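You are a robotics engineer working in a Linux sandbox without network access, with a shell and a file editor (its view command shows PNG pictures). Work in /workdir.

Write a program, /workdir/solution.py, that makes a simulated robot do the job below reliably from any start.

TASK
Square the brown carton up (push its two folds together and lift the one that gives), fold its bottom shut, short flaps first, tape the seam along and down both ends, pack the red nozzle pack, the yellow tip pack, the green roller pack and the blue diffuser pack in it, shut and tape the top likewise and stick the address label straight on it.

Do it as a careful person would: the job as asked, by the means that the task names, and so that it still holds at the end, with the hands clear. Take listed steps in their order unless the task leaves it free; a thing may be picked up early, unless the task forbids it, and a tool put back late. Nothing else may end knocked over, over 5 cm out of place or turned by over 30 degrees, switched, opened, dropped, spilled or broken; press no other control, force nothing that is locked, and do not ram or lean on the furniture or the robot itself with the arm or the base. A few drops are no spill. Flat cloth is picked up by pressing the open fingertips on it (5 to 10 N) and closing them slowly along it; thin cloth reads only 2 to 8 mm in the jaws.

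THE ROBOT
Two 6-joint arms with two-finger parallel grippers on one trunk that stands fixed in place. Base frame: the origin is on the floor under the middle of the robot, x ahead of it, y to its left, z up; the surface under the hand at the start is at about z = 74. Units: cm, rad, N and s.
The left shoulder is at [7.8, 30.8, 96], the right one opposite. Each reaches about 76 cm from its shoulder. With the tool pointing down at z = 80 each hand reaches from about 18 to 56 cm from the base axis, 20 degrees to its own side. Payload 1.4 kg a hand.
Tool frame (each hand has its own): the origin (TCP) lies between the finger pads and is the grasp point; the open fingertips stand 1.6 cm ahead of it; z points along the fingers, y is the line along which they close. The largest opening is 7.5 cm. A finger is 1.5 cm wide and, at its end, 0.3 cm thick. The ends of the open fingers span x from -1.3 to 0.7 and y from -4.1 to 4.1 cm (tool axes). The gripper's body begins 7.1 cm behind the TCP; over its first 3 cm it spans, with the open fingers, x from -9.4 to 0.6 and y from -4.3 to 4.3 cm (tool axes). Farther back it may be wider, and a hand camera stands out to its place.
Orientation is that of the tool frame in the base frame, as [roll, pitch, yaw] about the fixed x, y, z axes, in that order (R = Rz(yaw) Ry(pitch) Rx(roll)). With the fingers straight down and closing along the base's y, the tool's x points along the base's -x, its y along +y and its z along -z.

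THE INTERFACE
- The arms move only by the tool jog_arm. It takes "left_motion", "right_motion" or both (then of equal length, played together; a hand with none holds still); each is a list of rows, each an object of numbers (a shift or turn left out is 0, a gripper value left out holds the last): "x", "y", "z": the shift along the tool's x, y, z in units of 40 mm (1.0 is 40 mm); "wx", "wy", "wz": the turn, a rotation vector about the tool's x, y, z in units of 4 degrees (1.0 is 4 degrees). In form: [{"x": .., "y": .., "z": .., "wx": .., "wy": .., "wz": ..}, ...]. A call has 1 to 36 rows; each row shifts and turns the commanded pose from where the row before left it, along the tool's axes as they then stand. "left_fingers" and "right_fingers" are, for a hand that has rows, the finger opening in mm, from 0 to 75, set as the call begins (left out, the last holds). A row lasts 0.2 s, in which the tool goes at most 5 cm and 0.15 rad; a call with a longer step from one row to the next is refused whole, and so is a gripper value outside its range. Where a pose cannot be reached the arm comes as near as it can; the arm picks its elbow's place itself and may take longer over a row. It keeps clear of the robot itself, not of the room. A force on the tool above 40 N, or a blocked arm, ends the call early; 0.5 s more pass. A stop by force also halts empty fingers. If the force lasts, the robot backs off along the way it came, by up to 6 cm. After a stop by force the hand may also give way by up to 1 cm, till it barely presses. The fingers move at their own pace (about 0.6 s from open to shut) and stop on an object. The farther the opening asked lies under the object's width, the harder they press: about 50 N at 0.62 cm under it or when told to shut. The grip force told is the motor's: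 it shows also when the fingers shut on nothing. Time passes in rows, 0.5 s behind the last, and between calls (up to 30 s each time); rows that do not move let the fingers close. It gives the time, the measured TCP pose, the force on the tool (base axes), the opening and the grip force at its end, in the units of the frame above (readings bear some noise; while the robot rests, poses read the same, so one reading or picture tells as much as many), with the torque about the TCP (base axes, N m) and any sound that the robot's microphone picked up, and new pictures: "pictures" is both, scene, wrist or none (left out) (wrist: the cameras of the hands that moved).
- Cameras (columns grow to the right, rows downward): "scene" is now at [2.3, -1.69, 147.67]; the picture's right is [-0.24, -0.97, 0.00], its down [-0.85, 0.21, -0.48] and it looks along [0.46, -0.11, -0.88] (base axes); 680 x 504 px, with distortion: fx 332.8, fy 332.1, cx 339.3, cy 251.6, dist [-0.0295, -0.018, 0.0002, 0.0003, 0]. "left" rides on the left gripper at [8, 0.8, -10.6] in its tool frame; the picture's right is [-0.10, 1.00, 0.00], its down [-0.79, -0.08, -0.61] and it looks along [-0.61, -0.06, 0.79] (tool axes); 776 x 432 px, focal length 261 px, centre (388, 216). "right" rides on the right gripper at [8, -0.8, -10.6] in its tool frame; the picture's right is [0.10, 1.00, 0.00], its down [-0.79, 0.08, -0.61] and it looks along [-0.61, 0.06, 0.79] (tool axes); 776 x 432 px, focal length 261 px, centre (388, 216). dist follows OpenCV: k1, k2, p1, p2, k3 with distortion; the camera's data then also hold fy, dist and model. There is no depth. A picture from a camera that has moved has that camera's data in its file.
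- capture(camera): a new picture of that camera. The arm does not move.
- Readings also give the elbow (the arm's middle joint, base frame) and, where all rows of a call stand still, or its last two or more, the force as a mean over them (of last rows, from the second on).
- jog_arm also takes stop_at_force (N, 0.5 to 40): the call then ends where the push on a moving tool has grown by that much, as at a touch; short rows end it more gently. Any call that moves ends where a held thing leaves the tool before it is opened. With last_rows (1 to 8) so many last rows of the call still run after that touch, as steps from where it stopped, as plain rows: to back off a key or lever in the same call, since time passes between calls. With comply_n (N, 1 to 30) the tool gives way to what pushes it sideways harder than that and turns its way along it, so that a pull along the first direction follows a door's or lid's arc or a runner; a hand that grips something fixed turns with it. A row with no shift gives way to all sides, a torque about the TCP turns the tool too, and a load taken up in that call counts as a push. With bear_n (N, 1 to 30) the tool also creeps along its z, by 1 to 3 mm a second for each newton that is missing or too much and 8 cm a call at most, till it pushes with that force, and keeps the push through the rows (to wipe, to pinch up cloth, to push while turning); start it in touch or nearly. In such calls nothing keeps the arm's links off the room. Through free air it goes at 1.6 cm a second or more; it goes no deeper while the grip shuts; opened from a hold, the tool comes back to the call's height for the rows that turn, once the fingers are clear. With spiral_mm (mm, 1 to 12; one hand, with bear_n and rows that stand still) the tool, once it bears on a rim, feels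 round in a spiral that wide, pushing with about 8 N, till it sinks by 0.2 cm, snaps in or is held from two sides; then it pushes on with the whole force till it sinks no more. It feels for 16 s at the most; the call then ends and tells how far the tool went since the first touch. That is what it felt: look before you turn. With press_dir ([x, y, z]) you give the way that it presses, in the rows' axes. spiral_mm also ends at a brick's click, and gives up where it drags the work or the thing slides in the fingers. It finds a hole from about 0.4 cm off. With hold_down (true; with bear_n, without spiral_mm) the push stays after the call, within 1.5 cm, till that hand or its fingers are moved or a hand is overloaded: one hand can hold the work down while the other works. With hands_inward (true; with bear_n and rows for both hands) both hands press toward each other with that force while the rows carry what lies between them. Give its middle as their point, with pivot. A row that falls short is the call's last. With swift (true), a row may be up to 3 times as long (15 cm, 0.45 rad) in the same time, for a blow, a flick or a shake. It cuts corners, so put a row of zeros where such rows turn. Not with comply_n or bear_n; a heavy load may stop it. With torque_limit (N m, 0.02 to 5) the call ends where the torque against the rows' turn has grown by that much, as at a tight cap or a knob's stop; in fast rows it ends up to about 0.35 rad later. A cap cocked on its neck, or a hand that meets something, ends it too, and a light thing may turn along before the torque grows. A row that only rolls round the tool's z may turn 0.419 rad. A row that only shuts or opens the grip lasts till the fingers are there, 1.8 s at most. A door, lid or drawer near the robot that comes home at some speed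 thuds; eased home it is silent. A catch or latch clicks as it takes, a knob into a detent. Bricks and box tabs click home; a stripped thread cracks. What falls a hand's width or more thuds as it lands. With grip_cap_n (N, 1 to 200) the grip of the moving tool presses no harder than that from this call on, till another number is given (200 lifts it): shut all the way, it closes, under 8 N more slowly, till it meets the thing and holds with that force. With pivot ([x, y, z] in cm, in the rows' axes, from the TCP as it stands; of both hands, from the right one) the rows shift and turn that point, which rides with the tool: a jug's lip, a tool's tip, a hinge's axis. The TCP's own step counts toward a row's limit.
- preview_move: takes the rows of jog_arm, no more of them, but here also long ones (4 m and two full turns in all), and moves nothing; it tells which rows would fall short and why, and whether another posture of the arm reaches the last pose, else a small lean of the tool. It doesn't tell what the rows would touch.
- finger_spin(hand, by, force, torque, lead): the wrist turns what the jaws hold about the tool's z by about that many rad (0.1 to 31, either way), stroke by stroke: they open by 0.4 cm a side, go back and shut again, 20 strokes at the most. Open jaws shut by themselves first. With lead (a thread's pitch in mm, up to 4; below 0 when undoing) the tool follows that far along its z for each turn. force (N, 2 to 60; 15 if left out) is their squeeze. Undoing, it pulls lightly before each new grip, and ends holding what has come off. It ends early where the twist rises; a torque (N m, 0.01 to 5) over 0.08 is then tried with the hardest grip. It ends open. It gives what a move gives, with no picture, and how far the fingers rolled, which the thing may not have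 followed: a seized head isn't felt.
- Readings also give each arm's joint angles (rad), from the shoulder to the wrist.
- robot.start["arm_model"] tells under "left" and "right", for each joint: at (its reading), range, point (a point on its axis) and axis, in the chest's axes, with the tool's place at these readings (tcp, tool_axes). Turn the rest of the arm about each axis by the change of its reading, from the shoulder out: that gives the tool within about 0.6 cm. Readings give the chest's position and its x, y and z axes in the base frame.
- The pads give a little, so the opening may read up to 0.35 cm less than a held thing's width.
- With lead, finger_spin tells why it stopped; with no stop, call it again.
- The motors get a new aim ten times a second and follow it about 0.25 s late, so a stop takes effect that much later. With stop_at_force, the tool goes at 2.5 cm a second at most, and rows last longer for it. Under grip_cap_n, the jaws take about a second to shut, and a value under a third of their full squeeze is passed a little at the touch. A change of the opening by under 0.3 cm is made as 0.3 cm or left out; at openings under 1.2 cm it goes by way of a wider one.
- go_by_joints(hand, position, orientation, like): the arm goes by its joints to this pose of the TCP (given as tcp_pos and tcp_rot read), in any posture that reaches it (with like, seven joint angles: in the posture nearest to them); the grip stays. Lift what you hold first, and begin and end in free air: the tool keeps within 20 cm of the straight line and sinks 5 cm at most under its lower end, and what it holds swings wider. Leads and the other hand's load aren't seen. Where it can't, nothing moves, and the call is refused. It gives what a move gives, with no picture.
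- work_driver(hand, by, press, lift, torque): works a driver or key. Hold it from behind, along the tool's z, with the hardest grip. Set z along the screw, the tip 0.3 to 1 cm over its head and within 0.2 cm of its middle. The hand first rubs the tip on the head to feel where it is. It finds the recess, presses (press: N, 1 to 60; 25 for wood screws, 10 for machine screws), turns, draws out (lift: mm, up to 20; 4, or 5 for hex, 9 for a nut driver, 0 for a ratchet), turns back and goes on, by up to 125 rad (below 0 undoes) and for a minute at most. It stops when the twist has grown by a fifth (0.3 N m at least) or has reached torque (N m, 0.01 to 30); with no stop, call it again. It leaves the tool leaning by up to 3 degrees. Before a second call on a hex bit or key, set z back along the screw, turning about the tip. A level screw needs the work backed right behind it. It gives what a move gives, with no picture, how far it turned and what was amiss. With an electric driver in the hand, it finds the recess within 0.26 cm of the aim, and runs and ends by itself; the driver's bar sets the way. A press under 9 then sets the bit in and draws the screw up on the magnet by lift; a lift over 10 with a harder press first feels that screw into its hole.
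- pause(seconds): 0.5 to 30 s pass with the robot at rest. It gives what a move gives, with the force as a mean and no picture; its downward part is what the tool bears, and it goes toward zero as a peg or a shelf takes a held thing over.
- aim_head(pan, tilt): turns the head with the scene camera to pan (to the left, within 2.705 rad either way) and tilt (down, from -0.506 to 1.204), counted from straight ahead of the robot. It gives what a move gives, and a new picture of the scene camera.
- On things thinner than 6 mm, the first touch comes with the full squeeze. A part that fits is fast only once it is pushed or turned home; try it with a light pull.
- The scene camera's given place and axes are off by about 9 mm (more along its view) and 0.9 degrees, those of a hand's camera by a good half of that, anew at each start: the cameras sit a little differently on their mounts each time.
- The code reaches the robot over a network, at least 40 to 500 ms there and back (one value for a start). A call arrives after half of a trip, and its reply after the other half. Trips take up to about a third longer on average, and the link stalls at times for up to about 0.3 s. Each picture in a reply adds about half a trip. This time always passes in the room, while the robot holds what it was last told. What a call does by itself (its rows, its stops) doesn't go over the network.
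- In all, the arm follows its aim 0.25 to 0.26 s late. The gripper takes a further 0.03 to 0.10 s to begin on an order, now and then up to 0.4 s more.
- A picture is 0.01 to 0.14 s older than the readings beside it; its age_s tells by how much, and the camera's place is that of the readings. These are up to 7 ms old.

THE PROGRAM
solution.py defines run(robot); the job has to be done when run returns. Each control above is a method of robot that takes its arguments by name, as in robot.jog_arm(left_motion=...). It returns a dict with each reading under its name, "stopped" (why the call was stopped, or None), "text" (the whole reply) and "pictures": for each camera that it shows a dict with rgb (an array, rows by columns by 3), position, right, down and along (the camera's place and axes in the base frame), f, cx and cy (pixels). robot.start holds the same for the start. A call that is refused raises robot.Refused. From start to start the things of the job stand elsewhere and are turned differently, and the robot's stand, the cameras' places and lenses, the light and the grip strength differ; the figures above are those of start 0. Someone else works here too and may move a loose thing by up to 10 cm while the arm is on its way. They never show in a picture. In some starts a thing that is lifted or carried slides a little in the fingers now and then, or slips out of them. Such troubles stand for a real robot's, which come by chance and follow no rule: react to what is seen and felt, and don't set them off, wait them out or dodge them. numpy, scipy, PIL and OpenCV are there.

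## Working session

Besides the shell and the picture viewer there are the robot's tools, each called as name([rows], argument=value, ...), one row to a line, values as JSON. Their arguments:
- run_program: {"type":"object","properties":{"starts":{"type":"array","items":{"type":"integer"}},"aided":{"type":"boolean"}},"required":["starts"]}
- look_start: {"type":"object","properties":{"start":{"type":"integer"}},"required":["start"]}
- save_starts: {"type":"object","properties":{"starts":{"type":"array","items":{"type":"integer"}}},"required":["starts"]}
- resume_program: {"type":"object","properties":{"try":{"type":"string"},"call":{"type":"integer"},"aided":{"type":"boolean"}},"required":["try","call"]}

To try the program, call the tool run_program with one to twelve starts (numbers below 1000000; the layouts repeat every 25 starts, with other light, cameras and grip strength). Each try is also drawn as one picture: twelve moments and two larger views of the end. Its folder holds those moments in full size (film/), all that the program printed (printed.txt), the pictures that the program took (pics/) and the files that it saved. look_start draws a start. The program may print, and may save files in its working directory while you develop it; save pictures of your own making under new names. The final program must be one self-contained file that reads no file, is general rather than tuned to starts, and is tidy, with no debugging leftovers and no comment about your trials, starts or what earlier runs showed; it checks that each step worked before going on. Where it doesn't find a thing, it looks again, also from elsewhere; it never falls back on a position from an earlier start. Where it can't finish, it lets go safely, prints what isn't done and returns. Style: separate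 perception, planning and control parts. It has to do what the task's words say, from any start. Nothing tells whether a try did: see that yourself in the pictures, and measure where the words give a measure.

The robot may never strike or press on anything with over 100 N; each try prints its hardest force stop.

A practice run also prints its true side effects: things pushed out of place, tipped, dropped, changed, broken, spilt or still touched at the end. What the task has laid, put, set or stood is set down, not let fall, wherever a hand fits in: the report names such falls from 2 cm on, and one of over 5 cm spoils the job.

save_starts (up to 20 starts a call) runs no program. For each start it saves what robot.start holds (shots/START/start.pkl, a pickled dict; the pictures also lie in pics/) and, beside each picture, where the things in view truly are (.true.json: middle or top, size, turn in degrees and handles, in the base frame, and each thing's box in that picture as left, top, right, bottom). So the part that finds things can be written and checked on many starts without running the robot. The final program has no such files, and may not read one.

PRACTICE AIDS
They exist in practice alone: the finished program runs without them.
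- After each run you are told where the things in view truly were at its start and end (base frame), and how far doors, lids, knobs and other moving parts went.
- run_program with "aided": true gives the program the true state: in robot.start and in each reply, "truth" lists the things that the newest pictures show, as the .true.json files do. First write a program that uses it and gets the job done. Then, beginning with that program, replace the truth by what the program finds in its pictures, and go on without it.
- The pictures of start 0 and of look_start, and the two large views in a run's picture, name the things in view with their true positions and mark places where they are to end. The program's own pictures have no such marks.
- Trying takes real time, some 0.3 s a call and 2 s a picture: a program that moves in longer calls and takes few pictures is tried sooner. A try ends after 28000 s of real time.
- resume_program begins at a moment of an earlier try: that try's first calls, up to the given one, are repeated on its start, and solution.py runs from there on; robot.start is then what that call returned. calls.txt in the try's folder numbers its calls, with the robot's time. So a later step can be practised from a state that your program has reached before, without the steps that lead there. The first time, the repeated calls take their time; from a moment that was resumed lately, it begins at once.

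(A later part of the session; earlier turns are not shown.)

```bash
cd /workdir; cat src/b_perception.py
```

```text
# =====================================================================================================================
# Perception: colours as compared with the bare table, and known shapes fitted to their outlines.
# =====================================================================================================================

Fit = namedtuple("Fit", "values misfit seen")

# For each colour: the range of its hue and the strength from which a pixel counts as of that colour.
COLOURS = {"card": (-76, -36, 0.21), "red": (-30, 15, 0.4), "yellow": (-100, -71, 0.35), "green": (-170, -120, 0.3),
           "blue": (100, 155, 0.28), "gun": (-72, 15, 0.36), "tape": (-72, -40, 0.6)}
TOP_VIEW = np.stack(np.meshgrid(np.arange(15.0, 100.0, 0.2), np.arange(-90.0, 70.0, 0.2), indexing="ij"), axis=-1)


class View:
    """A picture with the camera that took it. Balls that cover the robot mark where things may be hidden."""

    def __init__(self, picture, mount=np.zeros(6), hiding=()):
        axes = Rotation.from_matrix(np.column_stack([picture["right"], picture["down"], picture["along"]])).as_matrix()
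        self.rgb = np.asarray(picture["rgb"])
        self.position = np.array(picture["position"], float) + axes @ mount[:3]
        self.R = axes @ turned_by(mount[3:])
        self.K = np.array([[picture["f"], 0, picture["cx"]], [0, picture.get("fy", picture["f"]), picture["cy"]], [0, 0, 1.0]])
        self.distortion = np.array(picture.get("dist", np.zeros(5)), float)
        self.hidden = np.zeros(self.rgb.shape[:2], np.uint8)
        for ball in hiding:
            depth = (ball[:3] - self.position) @ self.R[:, 2]
            if depth > 3.0:
                radius = self.K[0, 0] * (ball[3] + 1.5) * norm(ball[:3] - self.position) / depth ** 2
                cv2.circle(self.hidden, tuple(np.clip(self.project(ball[:3]), -9999, 9999).astype(int).tolist()), int(radius), 1, -1)

    def project(self, points):
        local = (np.asarray(points, float) - self.position) @ self.R
        x, y = (local[..., k] / np.maximum(local[..., 2], 0.1) for k in (0, 1))
        k1, k2, p1, p2, k3 = self.distortion
        r2 = np.minimum(x * x + y * y, 2.5)
        gain = 1 + r2 * (k1 + r2 * (k2 + r2 * k3))
        bent = np.stack([x * gain + 2 * p1 * x * y + p2 * (r2 + 2 * x * x), y * gain + 2 * p2 * x * y + p1 * (r2 + 2 * y * y)], -1)
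        return bent * np.diag(self.K)[:2] + self.K[:2, 2]

    def rays(self, pixels):
        pixels = np.asarray(pixels, float)
        flat = cv2.undistortPoints(pixels.reshape(-1, 1, 2), self.K, self.distortion).reshape(-1, 2)
        return (np.column_stack([flat, np.ones(len(flat))]) @ self.R.T).reshape(pixels.shape[:-1] + (3,))

    def at_height(self, pixels, z):
        rays = self.rays(pixels)
        return self.position + rays * ((z - self.position[2]) / np.minimum(rays[..., 2], -1e-3))[..., None]

    def sample(self, image, points):
        """An image's values where these points are seen; zero outside the picture."""
        pixels = self.project(points).astype(np.float32).reshape(-1, points.shape[-2], 2)
        values = cv2.remap(image.astype(np.float32), pixels[..., 0], pixels[..., 1], cv2.INTER_LINEAR)
        return values.reshape(points.shape[:-1] + image.shape[2:])

    def from_above(self, image, z):
        return self.sample(image, np.dstack([TOP_VIEW, np.full(TOP_VIEW.shape[:2], z)]))

    def tones(self):
        """Hue, strength of colour and lightness of every pixel, as compared with the bare table."""
        logs = np.log(cv2.GaussianBlur(self.rgb.astype(np.float32), (0, 0), 0.6) + 4.0)
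        rows, columns = np.mgrid[0:logs.shape[0]:6, 0:logs.shape[1]:6]
        x, y, _ = self.at_height(np.dstack([columns, rows]), TABLE).transpose(2, 0, 1)
        near = logs[rows, columns]
        grey = np.ptp(near, axis=2) < 0.3
        table = near[grey & (x > 35) & (x < 78) & (y > -55) & (y < 45)]
        table = table if len(table) > 100 else near[grey]
        table = table[table[:, 1] > np.percentile(table[:, 1], 75) - 0.45]
        red, green, blue = (logs - np.median(table, axis=0)).transpose(2, 0, 1)
        return np.degrees(np.arctan2(blue - green, red - green)), np.hypot(blue - green, red - green), green

    def coloured(self, colour):
        """How surely (0 to 1) each pixel is of a colour."""
        hue, strength, light = self.tones
        if colour == "white":
            return np.clip((light - 0.1) / 0.2, 0, 1) * (strength < 0.35)
        low, high, least = COLOURS[colour]
        return np.clip((strength / least - 0.6) / 0.8, 0, 1) * ((hue > low) & (hue < high) & (light > -1.8))

    def evidence(self, *colours):
        """For each pixel: up to 1 where it has one of the colours, down to -1 where it shows something else."""
        evidence = 2 * np.max([self.coloured(colour) for colour in colours], axis=0) - 1
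        return np.where(self.hidden, np.maximum(evidence, 0), evidence).astype(np.float32)

    def patches(self, mask, z, least, most):
        """Middles of the patches of a mask that cover between least and most square cm at a height, largest first."""
        count, names, stats, middles = cv2.connectedComponentsWithStats(mask.astype(np.uint8))
        found = []
        for k in range(1, count):
            p, right, below = self.at_height(middles[k] + vec(0, 0, 1, 0, 0, 1).reshape(3, 2), z)
            area = stats[k, cv2.CC_STAT_AREA] * norm(np.cross(right - p, below - p))
            if least < area < most:
                found.append((area, p))
        return [p for _, p in sorted(found, key=lambda patch: -patch[0])]


def fit_outline(view, evidence, shape, guesses, steps, margin=4.0):
    """Fits the values of a shape (values -> convex sets of points) so that its outline holds most of the evidence."""
    steps = np.asarray(steps, float)
    points = np.vstack([part for guess in guesses for part in shape(guess)])
    pixels = view.project(points)
    border = margin * view.K[0, 0] / norm(points.mean(axis=0) - view.position)
    low = np.maximum(pixels.min(axis=0) - border, 0).astype(int)
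    high = np.minimum(pixels.max(axis=0) + border, evidence.shape[::-1]).astype(int)
    if (high - low).min() < 8:
        return Fit(np.array(guesses[0], float), 1.0, 0.0)
    zoom = 360.0 / (high - low).max()
    field = cv2.resize(evidence[low[1]:high[1], low[0]:high[0]], None, fx=zoom, fy=zoom, interpolation=cv2.INTER_LINEAR)

    def outline(values):
        mask = np.zeros(field.shape, np.uint8)
        for part in shape(values):
            hull = cv2.convexHull(((view.project(part) - low + 0.5) * zoom - 0.5).astype(np.float32))
            cv2.fillConvexPoly(mask, np.round(np.clip(hull, -9999, 9999) * 16).astype(np.int32), 1, cv2.LINE_8, 4)
        return mask

    def held(values):
        return cv2.sumElems(cv2.copyTo(field, outline(values)))[0]

    first = np.array(max(guesses, key=held), float)
    size = max(outline(first).sum(), 1)
    best = np.zeros(len(steps))
    for reach in (1.0, -0.5, 0.25):
        simplex = best + np.vstack([0 * best, reach * np.eye(len(steps))])
        best = optimize.minimize(lambda u: 2e-4 * u @ u - held(first + u * steps) / size, best, method="Nelder-Mead",
                                 options={"initial_simplex": simplex, "xatol": 0.03, "fatol": 1e-3, "maxfev": 70 * len(steps)}).x
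    mask = outline(first + best * steps)
    inside, around = field[mask > 0], field[(cv2.distanceTransform(1 - mask, cv2.DIST_L2, 3) < 0.5 * zoom * border) & (mask == 0)]
    size = max(len(inside), 1)
    return Fit(first + best * steps, ((inside < -0.5).sum() + (around > 0.5).sum()) / size, (inside > 0.5).sum() / size)


def calibrate_head(pictures):
    """The scene camera's offset on its mount, from corners on the table that it sees at several poses of the head."""
    level = TABLE + 1.5
    views = [View(picture) for picture in pictures]
    tops = [view.from_above(cv2.cvtColor(view.rgb, cv2.COLOR_RGB2GRAY), level).astype(np.uint8) for view in views]
    region = (TOP_VIEW[..., 0] > 22) & (TOP_VIEW[..., 0] < 72) & (TOP_VIEW[..., 1] > -55) & (TOP_VIEW[..., 1] < 40)
    marks = cv2.goodFeaturesToTrack(tops[0], 120, 0.01, 8, mask=region.astype(np.uint8), blockSize=5)
    pixels, known = [], []
    for view, top in zip(views, tops):
        top = np.clip(top * (np.median(tops[0][region & (top > 0)]) / np.median(top[region & (top > 0)])), 0, 255).astype(np.uint8)
        there, _, _ = cv2.calcOpticalFlowPyrLK(tops[0], top, marks, None, winSize=(17, 17), maxLevel=2)
        back, _, _ = cv2.calcOpticalFlowPyrLK(top, tops[0], there, None, winSize=(17, 17), maxLevel=2)
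        pixels.append(view.project(np.column_stack([TOP_VIEW[0, 0] + 0.2 * there[:, 0, ::-1], np.full(len(marks), level)])))
        within = ((pixels[-1] > 12) & (pixels[-1] < vec(*view.rgb.shape[1::-1]) - 12)).all(axis=1)
        known.append(within & (np.linalg.norm(back - marks, axis=2)[:, 0] < 0.4))
    known = np.array(known, float)[..., None]

    def spread(values):
        return (values - (values * known).sum(axis=0) / np.maximum(known.sum(axis=0), 1)) * known / 0.06

    def misses(mount):
        mounted = [View(picture, mount) for picture in pictures]
        place, above = (np.array([view.at_height(seen, z)[:, :2] for view, seen in zip(mounted, pixels)]) for z in (level, level + 1))
        apart, slope = spread(place), spread(above - place)
        height = -(apart * slope).sum(axis=(0, 2)) / ((slope ** 2).sum(axis=(0, 2)) + 0.25)
        return np.r_[(apart + slope * height[:, None]).ravel(), height / 2.0, mount[:3] / 1.0, mount[3:] / 0.02]

    return optimize.least_squares(misses, np.zeros(6), loss="cauchy", x_scale=[1, 1, 1, 0.01, 0.01, 0.01]).x


def find_table(view):
    """The table's top as a block, as far as it matters."""
    _, strength, light = view.tones
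    bare = view.from_above((strength < 0.13) & (np.abs(light + 0.05) < 0.27), TABLE) > 0.5
    bare = cv2.morphologyEx((bare & (TOP_VIEW[..., 0] > 18.5) & (TOP_VIEW[..., 0] < 72)).astype(np.uint8), cv2.MORPH_OPEN, np.ones((7, 7)))
    count, names = cv2.connectedComponents(bare)
    middle = np.bincount(names[(TOP_VIEW[..., 0] > 40) & (np.abs(TOP_VIEW[..., 1] + 15) < 35)], minlength=count)
    (x, y), (depth, length), yaw = cv2.minAreaRect(TOP_VIEW[names == 1 + middle[1:].argmax()].astype(np.float32))
    depth, length = (depth, length) if abs(wrap(yaw, 180)) < 45 else (length, depth)
    return block_on(on_table(x, y, wrap(yaw, 90)), (depth + 20.0, length, 0.0), x=10.0)


def find_leaflet(view, table):
    """A block over the leaflet that stands at the back of the table, or None."""
    _, strength, light = view.tones
    paper = view.from_above((strength > 0.07) & (strength < 0.25) & (light > 0.05), TABLE) > 0.5
    local = np.abs((TOP_VIEW - table.centre[:2]) @ table.R[:2, :2])
    paper &= (local[..., 1] < table.half[1]) & (TOP_VIEW[..., 0] > 55) & (TOP_VIEW[..., 0] < 90)
    paper = cv2.morphologyEx(cv2.morphologyEx(paper.astype(np.uint8), cv2.MORPH_CLOSE, np.ones((15, 15))), cv2.MORPH_OPEN, np.ones((7, 7)))
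    count, names, stats, _ = cv2.connectedComponentsWithStats(paper)
    wide = [k for k in range(1, count) if stats[k, cv2.CC_STAT_WIDTH] > 100]
    if not wide:
        return None
    points = TOP_VIEW[names == max(wide, key=lambda k: stats[k, cv2.CC_STAT_AREA])]
    yaw = max(range(-45, 46, 2), key=lambda a: np.sum(points @ rot_z(a)[:2, 0] < np.min(points @ rot_z(a)[:2, 0]) + 1.0))
    local = points @ rot_z(yaw)[:2, :2]
    foot = local[local[:, 0] < local[:, 0].min() + 3.0]
    x, y, _ = rot_z(yaw) @ vec(foot[:, 0].min(), (foot[:, 1].min() + foot[:, 1].max()) / 2, 0)
    return block_on(on_table(x, y, yaw), (20.0, max(np.ptp(foot[:, 1]), 42.0), 27.0), x=10.0)


def cylinder(middle, radius, half):
    around = np.radians(np.arange(0, 360, 20))
    return middle + np.vstack([np.column_stack([radius * np.cos(around), radius * np.sin(around), 0 * around + z]) for z in (-half, half)])


def flat_shape(values):
    return [corners(flat_block(on_table(*values)))]


def tube_shape(values):
    """The carton lying as a tube; the fourth value is the angle at which its short walls stand."""
    frame, lean = on_table(*values[:3]), values[3]
    section = [(y + up * 15.0 * cos(180 - lean), up * (0.7 + 15.0 * sin(lean))) for y in (-HALF_LENGTH, HALF_LENGTH) for up in (0, 1)]
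    return [np.array([spot(frame, x, y, z) for x in (-HALF_TUBE, HALF_TUBE) for y, z in section])]


def lying_shape(values):
    return [corners(block_on(on_table(*values), (BOTTOM_UP, 2 * HALF_LENGTH, 2 * HALF_WIDTH)))]


def standing_shape(top):
    """The carton with its upper flaps shutting at top; after its place come the left, right, near and far flaps' angles."""
    def shape(values):
        frame = on_table(*values[:3])
        parts = [corners(block_on(frame, (2 * HALF_WIDTH, 2 * HALF_LENGTH, top - 0.3)))]
        for angle, out, along, half, hinge in zip(values[3:], (LEFT, -LEFT, -AHEAD, AHEAD), (AHEAD, AHEAD, LEFT, LEFT),
                                                  (7.4, 7.4, 11.0, 11.0), (top - 0.6, top - 0.6, top - 0.25, top - 0.25)):
            root = out * (vec(HALF_WIDTH, HALF_LENGTH, 0) - 0.1) + UP * hinge
            edge = root + FLAP * (UP * cos(min(angle, 90)) - out * sin(min(angle, 90)))
            parts.append(np.array([spot(frame, *(point + along * end)) for point in (root, edge) for end in (-half, half)]))
        return parts
    return shape


def pack_shape(name):
    return lambda values: [corners(block_on(on_table(*values), PACKS[name]))]


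def label_shape(values):
    frame = on_table(*values)
    return [np.array([spot(frame, x * LABEL_LENGTH / 2, y * LABEL_WIDTH / 2, FEEDER_HEIGHT) for x in (-1, 1) for y in (-1, 1)])]


def gun_shape(values):
    frame = on_table(*values)
    parts = cylinder(GUN_ROLL, ROLL_RADIUS, TAPE_WIDTH / 2), corners(GUN_HANDLE)
    return [spot(frame, 0, 0, GUN_HEIGHT) + part @ frame.R.T for part in parts]


def search(view, evidence, shape, middles, yaws, more=(), more_steps=()):
    """The best fit of a shape whose first part is seen at one of the middles, in any of the yaws."""
    fits = []
    for middle in middles:
        guesses = []
        for yaw in yaws:
            centre = shape((0.0, 0.0, yaw, *more))[0].mean(axis=0)
            guesses.append((*(view.at_height(view.project(middle), centre[2]) - centre)[:2], yaw, *more))
        fits.append(fit_outline(view, evidence, shape, guesses, (1.0, 1.0, 5.0, *more_steps)))
    return min(fits, key=lambda fit: fit.misfit, default=Fit(None, 1.0, 0.0))


def card_middles(view, table):
    card = cv2.morphologyEx((view.coloured("card") > 0.5).astype(np.uint8), cv2.MORPH_CLOSE, np.ones((5, 5)))
    return [p for p in view.patches(card, TABLE + 5.0, 250, 2500) if within(table, p, -5.0)][:2]


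def find_flat_carton(view, table):
    """The flat carton; the slots between its flaps tell its two ends apart."""
    fit = search(view, view.evidence("card"), flat_shape, card_middles(view, table), range(0, 180, 10))
    if fit.values is None:
        return fit
    frame = on_table(*fit.values)

    def slot(y):
        lines = np.array([[spot(frame, x * end, y + d, 1.0) for x in np.arange(6.0, 12.0, 0.5) for end in (-1, 1)] for d in np.arange(-1, 1.1, 0.2)])
        return view.sample(view.tones[2], lines).mean(axis=1).min()

    if slot(FLAT_MIDDLE - 3.5) < slot(FLAT_MIDDLE + 3.5):
        return fit._replace(values=vec(*spot(frame, 0, 2 * FLAT_MIDDLE, 0)[:2], wrap(fit.values[2] + 180)))
    return fit._replace(values=vec(*fit.values[:2], wrap(fit.values[2])))


def filled_in(mask):
    """A mask with each of its patches made convex."""
    filled = np.zeros(mask.shape, np.uint8)
    for contour in cv2.findContours(mask.astype(np.uint8), cv2.RETR_EXTERNAL, cv2.CHAIN_APPROX_SIMPLE)[0]:
        cv2.fillConvexPoly(filled, cv2.convexHull(contour), 1)
    return filled


def pack_evidence(view, name):
    """A pack's colour and the white print that borders on it, as evidence and as a mask."""
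    colour, white = view.coloured(name) > 0.5, view.coloured("white") > 0.5
    _, prints, stats, _ = cv2.connectedComponentsWithStats(white.astype(np.uint8))
    beside = np.unique(prints[white & (cv2.dilate(colour.astype(np.uint8), np.ones((5, 5))) > 0)])
    white = np.isin(prints, beside[stats[beside, cv2.CC_STAT_AREA] < 2 * colour.sum()])
    filled = filled_in(cv2.morphologyEx((colour | white).astype(np.uint8), cv2.MORPH_CLOSE, np.ones((3, 3))))
    return np.maximum(view.evidence(name), 2.0 * (white | cv2.erode(filled, np.ones((3, 3)))) - 1).astype(np.float32), filled


def find_pack(view, name, table, taken=()):
    """A pack that lies on the table, outside the blocks that other things take."""
    evidence, filled = pack_evidence(view, name)
    middles = [p for p in view.patches(filled, TABLE + 2.0, 8, 140) if within(table, p) and clearance(np.r_[p, 0][None], taken) > 0]
    return search(view, evidence, pack_shape(name), middles[:3], range(0, 180, 12))


def find_gun(view, table):
    middles = [p for p in view.patches(filled_in(view.coloured("tape") > 0.5), TABLE + GUN_HEIGHT, 60, 250) if within(table, p)]
    return search(view, view.evidence("gun"), gun_shape, middles[:3], range(-180, 180, 8))


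def label_evidence(view):
    bright = cv2.morphologyEx(np.clip((view.tones[2] + 0.4) / 0.6, 0, 1), cv2.MORPH_CLOSE, np.ones((5, 5)))
    return 2 * bright.astype(np.float32) - 1


def find_label(view, table):
    """The label: a white patch with the dark feeder around it."""
    white = cv2.morphologyEx((view.coloured("white") > 0.5).astype(np.uint8), cv2.MORPH_CLOSE, np.ones((5, 5)))
    middles = [p for p in view.patches(white, TABLE + FEEDER_HEIGHT, 50, 130) if within(table, p)]
    return search(view, label_evidence(view), label_shape, middles[:4], range(-80, 81, 10))


# A state of the carton: its shape, the expected further values of that shape, and the block that it takes at a frame.
Form = namedtuple("Form", "shape more solid")
FLAT = Form(flat_shape, (), flat_block)
LYING = Form(lying_shape, (), lambda frame: block_on(frame, (BOTTOM_UP, 2 * HALF_LENGTH, 2 * HALF_WIDTH)))


def tube_form(lean):
    over = -SHORT_WALL * cos(lean)
    return Form(tube_shape, (lean,), lambda frame: block_on(frame, (2 * HALF_TUBE, 2 * HALF_LENGTH + abs(over), 0.7 + SHORT_WALL * sin(lean)), y=over / 2))


def standing_form(top, short=0.0, near=0.0, far=0.0):
    return Form(standing_shape(top), (short, short, near, far), lambda frame: box_block(frame, top + FLAP * cos(min(short, near, far))))


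def trusted(fit):
    return fit.misfit < 0.14 and fit.seen > 0.45


def find_carton(view, table, form, near):
    """The carton in a form, where it is expected or else anywhere."""
    card = cv2.morphologyEx((view.coloured("card") > 0.5).astype(np.uint8), cv2.MORPH_CLOSE, np.ones((3, 3)))
    holes = np.zeros(card.shape, np.uint8)
    cv2.drawContours(holes, cv2.findContours(card, cv2.RETR_EXTERNAL, cv2.CHAIN_APPROX_SIMPLE)[0], -1, 1, -1)
    evidence = np.maximum(view.evidence("card"), 2.0 * cv2.erode(holes, np.ones((3, 3))) - 1).astype(np.float32)
    steps, yaw = (10.0,) * len(form.more), yaw_of(near.R)
    fit = fit_outline(view, evidence, form.shape, [(*near.p[:2], yaw, *form.more)], (1.0, 1.0, 4.0, *steps))
    if trusted(fit):
        return fit
    if form is FLAT:
        return find_flat_carton(view, table)
    return search(view, evidence, form.shape, card_middles(view, table), yaw + np.arange(-80, 90, 10), form.more, steps)


def find_pack_below(view, name, near):
    """A pack as a hand's camera sees it, between the dark fingers."""
    evidence, _ = pack_evidence(view, name)
    evidence = np.where(view.tones[2] < -1.0, np.maximum(evidence, 0), evidence)
    guesses = [(near.p[0] + x, near.p[1] + y, yaw_of(near.R)) for x in (-1.5, 0, 1.5) for y in (-1.5, 0, 1.5)]
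    return fit_outline(view, evidence, pack_shape(name), guesses, (0.7, 0.7, 5.0), 2.0)


def find_roller(view, gun):
    """The gun in the hand, near a pose; the first two values tell how far its roller is off along x and y."""
    strip = np.vstack([cylinder(GUN_ROLLER, ROLLER_RADIUS, TAPE_WIDTH / 2), [(7.5, -2.2, z) for z in (-2.4, 2.4)]])
    parts = strip, cylinder(GUN_ROLL, ROLL_RADIUS, TAPE_WIDTH / 2), corners(GUN_HANDLE)

    def shape(values):
        turned = rot_x(values[2]) @ rot_y(values[3]) @ gun.R
        return [spot(gun, *GUN_ROLLER) + vec(*values[:2], 0) + (part - GUN_ROLLER) @ turned.T for part in parts]

    guesses = [(x, y, 0, 0) for x in (-2, 0, 2) for y in (-2, 0, 2)]
    return fit_outline(view, view.evidence("gun"), shape, guesses, (0.8, 0.8, 3.0, 3.0), 1.5)


def taped_share(view, box, top):
    """How much of the seam shows tape on both of its sides, and how far (cm) the tape runs down the end that faces the robot."""
    _, strength, _ = view.tones

    def stronger(points, beside):
        return view.sample(strength, np.array(points)) > 1.3 * np.median(view.sample(strength, np.array(beside)))

    along = np.arange(-10.5, 10.6, 0.5)
    seam = stronger([[spot(box, x, y, top) for y in along] for x in (-0.8, 0.8)], [[spot(box, x, y, top) for y in along] for x in (-6, 6)])
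    down = np.arange(0.5, 7.1, 0.5)
    end = stronger([[spot(box, 0, HALF_LENGTH, top - z) for z in down]], [[spot(box, x, HALF_LENGTH, top - z) for z in down] for x in (-5.5, 5.5)])
    return seam.all(axis=0).mean(), 0.5 * end.sum()


def find_stuck_label(view, box):
    """The label on the box's top; the values are its place and yaw."""
    def shape(values):
        return [label_shape(values)[0] + UP * (UPRIGHT - FEEDER_HEIGHT)]

    white = cv2.morphologyEx(view.coloured("white"), cv2.MORPH_CLOSE, np.ones((5, 5)))
    guesses = [(*spot(box, x, y, 0)[:2], yaw_of(box.R) - 90 + turn) for x in (-2, 0, 2) for y in (-3, 0, 3) for turn in (-20, 0, 20)]
    return fit_outline(view, (2 * white - 1).astype(np.float32), shape, guesses, (0.7, 0.7, 4.0), 2.0)


class Bench:
    """Where the things were last seen."""

    def __init__(self):
        self.table = self.label = self.gun = self.carton = None
        self.form, self.leaflet, self.packs = FLAT, [], {}

    def solid(self):
        return self.form.solid(self.carton)

    def fixtures(self):
        return [*self.leaflet, feeder_block(self.label)]

    def blocks(self, *without):
        """The blocks that all things take, but for those named."""
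        if self.carton is None:
            return [block((60.0, 0.0, TABLE + 5.0), 0.0, (80.0, 180.0, 10.0))]
        things = {"carton": [self.solid()], "gun": gun_blocks(self.gun) if self.gun else [],
                  **{name: [block_on(frame, PACKS[name])] for name, frame in self.packs.items()}}
        return self.fixtures() + [part for name, parts in things.items() if name not in without for part in parts]
```

```bash
cd /workdir; cat src/c_planning.py; sed -n 1,230p src/c_poses.py
```

```text
# =====================================================================================================================
# Planning: what the hands would hit, ways that keep clear of it, and the hands' poses for each step of the job.
# =====================================================================================================================

TABLE_BLOCK = block((70.0, 0.0, TABLE - 10.0), 0.0, (110.0, 200.0, 20.0))
ROBOT_BLOCKS = [block((0.0, 0.0, STAND_TOP - 20.0), 0.0, (2 * STAND_FRONT + 1.0, 95.0, 41.0)),
                block((-2.5, 0.0, 120.0), 0.0, (12.0, 12.0, 70.0))]
PARKED = {side: Pose(vec(20.0, -50.0 * INWARD[side], 98.0), pointing(10, -55 * INWARD[side])) for side in SIDES}


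def other(side):
    return SIDES[side == "left"]


@functools.lru_cache(maxsize=64)
def hand_balls(side, opening):
    """Balls (x, y, z, radius in tool axes) that cover the fingers, the gripper's body and the hand camera."""
    balls = []
    for back in np.linspace(0.0, 8.7, 7):
        for x in np.linspace(0.6, -0.7 - back, 2 + int(back / 2)):
            for y in (opening / 2, opening / 2 + min(FINGER_THICKNESS + 0.25 * back, 2.2)):
                balls += [(x, y, 1.6 - back, 0.0), (x, -y, 1.6 - back, 0.0)]
    balls += [(x, y, -8.6, 1.5) for x in (-8.0, -5.6, -3.2, -0.8) for y in (-3.0, 0.0, 3.0)]
    balls += [(-HAND_CRANK, 0.0, z, 3.3) for z in (-11.5, -14.0, -16.6)]
    y = -0.8 * INWARD[side]
    return np.array(balls + [(2.0, y, -11.5, 1.0), (4.5, y, -11.5, 1.0), (8.3, y, -11.2, 2.0)])


def arm_balls(side, pose, hand):
    """Balls (x, y, z, radius in the room) that cover a hand at a pose and its arm."""
    places, axes, _ = arm_chain(side, solve_joints(side, pose)[0])
    shoulder, elbow, wrist, bend = places[1:5]
    links = [np.r_[end + (elbow - end) * t, 4.0] for end in (wrist, shoulder) for t in (0.0, 0.25, 0.5, 0.75)]
    links += [np.r_[point - 5.5 * INWARD[side] * axes[4], 3.5] for point in (bend, (bend + wrist) / 2)]
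    return np.vstack([np.column_stack([pose.p + hand[:, :3] @ pose.R.T, hand[:, 3]]), links, np.r_[elbow, 4.0]])


def ball_clearance(a, b):
    a, b = a[a[:, 3] > 0], np.vstack([b[b[:, 3] > 0], b[b[:, 3] == 0][::3]])
    return (np.linalg.norm(a[:, None, :3] - b[None, :, :3], axis=2) - a[:, None, 3] - b[None, :, 3]).min()


def fitness(side, poses, hand, blocks, touched=()):
    """Above zero where an arm reaches the poses and keeps clear of the blocks; only the fingers may meet what is touched."""
    margin = min(reach_margin(side, *poses), 0.15)
    for pose in poses:
        if margin > 0:
            balls = arm_balls(side, pose, hand)
            margin = min(margin, (clearance(balls, blocks) - 0.6) / 10, clearance(balls[balls[:, 3] > 0], [TABLE_BLOCK, *touched]) / 10)
    return margin


def best_of(options, rate, cost=lambda option: 0.0):
    """Of the options that rate above zero, the best once its cost is taken off; None if there is none."""
    best, highest = None, -np.inf
    for price, option in sorted(((cost(option), option) for option in options), key=lambda pair: pair[0]):
        if 0.15 - price <= highest:
            break
        rating = min(rate(option), 0.15)
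        if rating > 0 and rating - price > highest:
            best, highest = option, rating - price
    return best


def joint_line(a, b):
    count = int(np.abs((b - a) * (12, 12, 8, 8, 8, 8)).max()) + 1
    return [a + (b - a) * (k + 1) / count for k in range(count)]


def plan_travel(side, start, goal, hand, blocks, other_arm, keep):
    """Tool poses from start to goal that keep clear of the blocks and the other arm, or None."""
    blocks = [*blocks, TABLE_BLOCK, *ROBOT_BLOCKS]

    def room(pose):
        balls = arm_balls(side, pose, hand)
        return min(clearance(balls, blocks), ball_clearance(balls, other_arm) - 1.0)

    ends = [(pose, room(pose)) for pose in (start, goal)]
    if ball_clearance(arm_balls(side, goal, hand), other_arm) < 0:
        return None

    def free(a, b):
        for q in joint_line(a, b):
            pose = arm_chain(side, q)[2]
            need = min([keep] + [at - 0.2 + 0.2 * norm(pose.p - end.p) for end, at in ends])
            if room(pose) < need:
                return False
        return True

    random = np.random.default_rng(0)
    first, last = (np.clip(solve_joints(side, pose)[0], JOINT_LOW, JOINT_HIGH) for pose in (start, goal))
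    trees = [[first]], [[last]]
    way = [first, last] if free(first, last) else None
    for attempt in range(900):
        if way:
            break
        grown, facing = trees[attempt % 2], trees[1 - attempt % 2]
        branch = grown[random.integers(len(grown))]
        pose = arm_chain(side, branch[-1])[2]
        step = (5 * UP - 4 * pose.R[:, 2]) * random.uniform(0, 2) + random.normal(0, 4, 3)
        q, margin = solve_joints(side, Pose(pose.p + step, turned_by(random.normal(0, 0.2, 3)) @ pose.R))
        if margin < 0.05 or not free(branch[-1], q):
            continue
        grown.append(branch + [q])
        nearest = min(facing, key=lambda b: norm(b[-1] - q))
        if free(q, nearest[-1]):
            way = (grown[-1] + nearest[::-1])[::1 - 2 * (attempt % 2)]
    if not way:
        return None
    joints, at = [], 0
    while at < len(way) - 1:
        far = next(k for k in range(len(way) - 1, at, -1) if k == at + 1 or free(way[at], way[k]))
        joints += joint_line(way[at], way[far])
        at = far
    return [arm_chain(side, q)[2] for q in joints[:-1]] + [goal]


def in_step(ways, hands):
    """Both arms' ways stretched to one length, or None if the arms would then meet."""
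    count = max(map(len, ways.values()))
    stretched = {side: [way[math.ceil((k + 1) * len(way) / count) - 1] for k in range(count)] for side, way in ways.items()}
    for left, right in zip(stretched["left"][:-1], stretched["right"]):
        if ball_clearance(arm_balls("left", left, hands["left"]), arm_balls("right", right, hands["right"])) < 4.0:
            return None
    return stretched


# --- The flat carton ---

# A fingertip that presses on something flat: where (in that thing's frame) and how the hand leans.
Press = namedtuple("Press", "point lean swing camera")
LEANS = tuple(itertools.product((25, 35, 45, 55, 62, 68), (0, -30, 30), (-1, 1)))


def press_pose(side, frame, press, height=0.0, force=None):
    point = spot(frame, *press.point) + UP * height
    pose = placing(point, leaning(azimuth_from(side, point) + press.swing, press.lean, press.camera), finger_edge(-press.camera))
    return pose if force is None else bearing(side, pose, (point, force))


def plan_press(side, frames, points, blocks, table, touched=()):
    """How a fingertip can press on one of the points of a flat thing all along its frames."""
    def rate(press):
        if not all(within(table, spot(frame, *press.point), 2.5) for frame in frames):
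            return -1.0
        poses = [press_pose(side, frame, press) for frame in frames] + [press_pose(side, frames[0], press, 3.0)]
        return fitness(side, poses, hand_balls(side, 0.0), blocks, touched)

    return best_of([Press(point, *lean) for point in points for lean in LEANS], rate,
                   lambda press: 0.001 * (abs(press.lean - 35) + abs(press.swing)) + 0.01 * (press.camera != INWARD[side])
                   + 0.01 * points.index(press.point))


def plan_pull(name, pack, blocks, table):
    """A hand, frames and a press that pull a far pack towards that hand's shoulder; None if there are none."""
    for side in sorted(SIDES, key=lambda side: norm(pack.p - SHOULDER[side])):
        for swing, length in itertools.product((0, 25, -25, 50, -50), (9.0, 6.0)):
            way = rot_z(azimuth_from(side, pack.p) + swing) @ -AHEAD
            frames = sweep(pack, shifted(pack, way * length), 4)
            if min(gap_between(block_on(frame, PACKS[name]), blocks) for frame in frames[1:]) > 1.0:
                press = plan_press(side, frames, [tuple(pack.R.T @ way * -0.4 + UP * PACKS[name][2])], blocks, table)
                if press:
                    return frames, {side: press}
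    return None


def sweep(start, goal, count=5):
    return [between(start, goal, t) for t in np.linspace(0, 1, count)]


def plan_drag(start, goal, blocks, table):
    """Frames and two presses that drag the flat carton to a goal, or as far towards it as one go allows; None if none do."""
    points = {"left": [(x, y, 1.1) for y in (5, 8, 0) for x in (0, -4, 4, 9, -9)],
              "right": [(x, y, 1.3) for y in (-19, -15, -23) for x in (0, -4, 4, 9, -9)]}
    for part in (1.0, 0.6, 0.35):
        frames = sweep(start, between(start, goal, part))
        presses = {side: plan_press(side, frames, points[side], blocks, table) for side in SIDES}
        if all(presses.values()) and all(ball_clearance(*[arm_balls(side, press_pose(side, frame, presses[side]), hand_balls(side, 0.0))
                                                          for side in SIDES]) > 2.0 for frame in frames):
            return frames, presses
    return None


FORK_OPENING, OVERBEND = 0.5, 133.0
BRACING_TIP, FORK_TIP = finger_edge(1), finger_edge(-1, FORK_OPENING)


def bracing_pose(carton, point, angle=0.0, force=np.zeros(3)):
    """The left fingertip at the fold that stays down; it leans and then backs away as the short walls pass an angle."""
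    point = point + carton.R @ LEFT * max(0.0, 9.2 * math.tan(math.radians(max(angle - 90, 0))) - 5.0)
    pose = placing(point, leaning(yaw_of(carton.R) - 65, np.interp(angle, (30, 105), (28, 58)), -1), BRACING_TIP)
    return bearing("left", pose, (point, force))


def fork_pose(carton, point, force=np.zeros(3)):
    """The right fingertips, a little apart, at the fold that gives."""
    return bearing("right", placing(point, leaning(yaw_of(carton.R) + 65, 40, 1), FORK_TIP), (point, force))


def fold_arc(angle, radius=SHORT_WALL):
    """How far the fold that gives has come, in the carton's frame, when the short walls stand at an angle."""
    return vec(0.0, SHORT_WALL - radius * cos(angle), radius * sin(angle) - 0.5)


def plan_squaring_place(carton, station, blocks, table):
    """Where the flat carton is best squared: where it lies if that will do, else close to the station."""
    def rate(frame):
        braced, giving = spot(frame, 0, FOLD_BRACED, 0), spot(frame, 0, FOLD_GIVING, 0)
        along = frame.R @ LEFT
        if not within(table, [braced + 3 * along, giving - 3 * along, frame.p], 6.0):
            return -1.0
        swept = min(gap_between(flat_block(f), blocks) for f in sweep(carton, frame)[1:]) - min(gap_between(flat_block(carton), blocks), 1.5)
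        left = [bracing_pose(frame, braced + 0.5 * UP, angle) for angle in (0, 105, OVERBEND)]
        right = [fork_pose(frame, giving - 3.5 * along)] + [fork_pose(frame, giving + frame.R @ fold_arc(angle)) for angle in (60, OVERBEND)]
        return min(0.05 + swept / 10, fitness("left", left, hand_balls("left", 0.0), blocks), fitness("right", right, hand_balls("right", FORK_OPENING), blocks))

    def cost(frame):
        offset = frame.p - station.p + 7.0 * LEFT
        return 0.008 * norm(offset * vec(1, 0.7, 0)) + 0.003 * abs(yaw_of(frame.R) + 3) + 0.06 * (frame is not carton)

    places = [on_table(station.p[0] + x, station.p[1] + y, yaw) for x in range(-6, 5, 2) for y in range(-11, 6, 2) for yaw in (-15, -3, 9)]
    return best_of([carton] + places, rate, cost)


# --- Squeezing the box between two fingertips; a frame then stands for the point between them ---

Hold = namedtuple("Hold", "pitch lean")
LEVEL_HOLDS = tuple(Hold(pitch, lean) for pitch in range(-30, 100, 10) for lean in (24, 30, 40, 50, 60))
ROLLING_HOLDS = tuple(Hold(pitch, lean) for pitch in range(50, 95, 5) for lean in (35, 45, 55))
SQUEEZE, STAND_OFF = 8.0, 2.8


def squeeze_pose(side, frame, hold, gap=0.0, force=0.0):
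    forward, inward = rot_y(-hold.pitch), INWARD[side] * LEFT
    R = tool_axes(forward @ -UP * cos(hold.lean) + inward * sin(hold.lean), forward @ -AHEAD)
    point = frame.p - frame.R @ inward * (HALF_LENGTH + gap)
    pose = placing(point, frame.R @ R, finger_edge(INWARD[side]))
    return bearing(side, pose, (point, frame.R @ inward * force + 0.5 * UP)) if force else pose


def plan_holds(frames, holds, carton, blocks, least=0.0):
    """For both hands, a hold that lasts through the frames; None if there is none."""
    def rate(side, hold):
        hand = hand_balls(side, 0.0)
        poses = [squeeze_pose(side, frame, hold) for frame in frames[1::2]] + [squeeze_pose(side, frames[k], hold, STAND_OFF) for k in (0, -1)]
        commands = [squeeze_pose(side, frame, hold, 0.0, SQUEEZE) for frame in frames[::2]]
        return min(reach_margin(side, *commands), 0.03 + fitness(side, [squeeze_pose(side, frames[0], hold)], hand, [], [carton]),
                   fitness(side, poses, hand, [*blocks, *ROBOT_BLOCKS])) - least

    chosen = {side: best_of(holds, functools.partial(rate, side), lambda hold: 0.0006 * abs(hold.lean - 43)) for side in SIDES}
    return chosen if all(chosen.values()) else None


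def plan_shift(box, goal, height, carton, blocks):
    """Frames and holds that slide and turn the box, held at a height, to a goal or part of the way; None if none do."""
    for part in (1.0, 0.6, 0.35):
        frames = [shifted(frame, UP * height) for frame in sweep(box, between(box, goal, part))]
        holds = plan_holds(frames, LEVEL_HOLDS, carton, blocks)
        if holds:
            return frames, holds
    return None


def plan_roll(start, end, ahead, carton, blocks):
    """Frames and holds that roll the box forward onto the face that lies ahead of the grip; None if none do."""
    high = start.p[2] - TABLE

    def edge(angle):
        return rot_y(angle) @ vec(ahead, 0, -high)

    def landed(angle):
        return Pose(spot(end, -high, 0, 0) - end.R @ edge(angle), end.R)

    for turn in (90, 85, 80, 75, 70):
        frames = [start]
        for t in np.linspace(0, 1, 7):
            p, R = between(start, landed(turn), t)
            frames.append(Pose(vec(*p[:2], TABLE + 1.5 - edge(turn * t)[2]), R @ rot_y(turn * t)))
        frames += [Pose(landed(angle).p - UP * sink, end.R @ rot_y(turn)) for angle, sink in ((turn, 0), (45 + turn / 2, 0.3), (90, 0.3))]
        holds = plan_holds(frames, ROLLING_HOLDS, carton, blocks, 0.03)
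        if holds:
            return frames, holds
    return None


# --- The flaps ---

OVERFOLD = 143.0


def short_flap_pose(side, box, top, angle, force=0.0):
    """A shut hand that folds the short flap on its side to an angle."""
    m = INWARD[side]
    tip = spot(box, 0, -m * (11.15 - 6.0 * sin(angle) + 0.9 * cos(angle)), top + SHORT_HINGE + 6.0 * cos(angle) + 0.4 * sin(angle))
    pose = placing(tip, box.R @ pointing(np.interp(angle, (60, 130), (40, 24)), m * 90))
    return bearing(side, pose, (tip, box.R @ vec(0, m * cos(angle), -sin(angle)) * force))


def long_flap_poses(side, box, top, angle, force=0.0, back=0.0):
    """One hand folds a long flap, the right the far one and the left the near one, while the other braces the box."""
    m, hinge = INWARD[side], top + LONG_HINGE
    radius, way = np.interp(angle, (45, 90), (5.6, 5.0)), np.interp(angle, (0, 15, 75, 90), (10, 12, 68, 90))
    tip = spot(box, m * (7.7 - radius * sin(angle) + 0.5 * cos(angle) + back * (1 + 0.2 * m)), 0.5 * m,
               hinge + radius * cos(angle) + 0.3 * sin(angle) + 0.2 * back)
    wall, axes = (vec(-8.2, -1.0, -1.5), pointing(55, -35)) if side == "right" else (vec(8.8, 1.0, -2.0), pointing(50, 75))
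    wall = spot(box, wall[0] - 0.8 * m * back, wall[1], hinge + wall[2])
    return {side: bearing(side, placing(tip, box.R @ pointing(45, m * 55)), (tip, box.R @ vec(-m * cos(way), 0, -sin(way)) * force)),
            other(side): bearing(other(side), placing(wall, box.R @ axes), (wall, box.R @ AHEAD * m * 0.85 * force * cos(angle)))}


def straddle_pose(box, height, force=0.0):
    """The open left hand with one fingertip on each long flap."""
    point = spot(box, 0, 3.0, height)
    return bearing("left", placing(point, box.R @ pointing(40, -90)), (point, -UP * force))


# --- The packs ---

# Where a pack goes in the box: the hand's place across and along, its lean and pitch, and how far off its middle the pack is held.
Slot = namedtuple("Slot", "across along lean pitch overhang")
SLOTS = {"red": Slot(-2.7, -1.8, -7, 12, 2.4), "yellow": Slot(3.6, -6.0, 12, 34, -1.2),
         "green": Slot(-2.9, -6.2, -7, 34, -0.6), "blue": Slot(4.0, -1.8, 12, 12, 2.0)}
GRIP_HEIGHT, BOX_FLOOR, HOVER = 2.4, 0.7, 5.0

# How a pack is taken: the hand's azimuth as seen from the pack, its pitch and how far off its middle the pack is held.
Pick = namedtuple("Pick", "azimuth pitch overhang")


def pick_pose(pack, pick, height=0.0):
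    way = pack.R @ rot_z(pick.azimuth)
    return Pose(pack.p + way @ vec(pick.overhang, 0, GRIP_HEIGHT + height), way @ pointing(pick.pitch))


def picks_of(name, overhang):
    square = PACKS[name][0] - PACKS[name][1] < 0.1
    return [Pick(azimuth, pitch, overhang) for azimuth in range(0, 360, 90 if square else 180) for pitch in (6, 12, 20, 27, 34, 40, 45)]


def pick_fitness(side, pack, pick, blocks, opening=FULL_OPENING):
    return fitness(side, [pick_pose(pack, pick), pick_pose(pack, pick, HOVER)], hand_balls(side, opening), blocks)


def plan_pick(name, pack, blocks, least=0.0):
    """How the left hand takes a pack so that it will lie level in its slot, or None."""
    slot = SLOTS[name]
    picks = [pick for pick in picks_of(name, slot.overhang) if abs(pick.pitch - slot.pitch) <= 22]
    return best_of(picks, lambda pick: pick_fitness("left", pack, pick, blocks) - least, lambda pick: 0.006 * abs(pick.pitch - slot.pitch))


def plan_set_aside(side, name, pack, blocks, needed, table, standing):
    """A pick and a free place for a pack, outside the needed room, from which the left hand can pack it later; or None."""
    def rate(option):
        pick, place = option
        solid = block_on(place, PACKS[name])
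        if not within(table, corners(solid), 2.5) or reach_margin(side, pick_pose(place, pick)) < 0.02:
```

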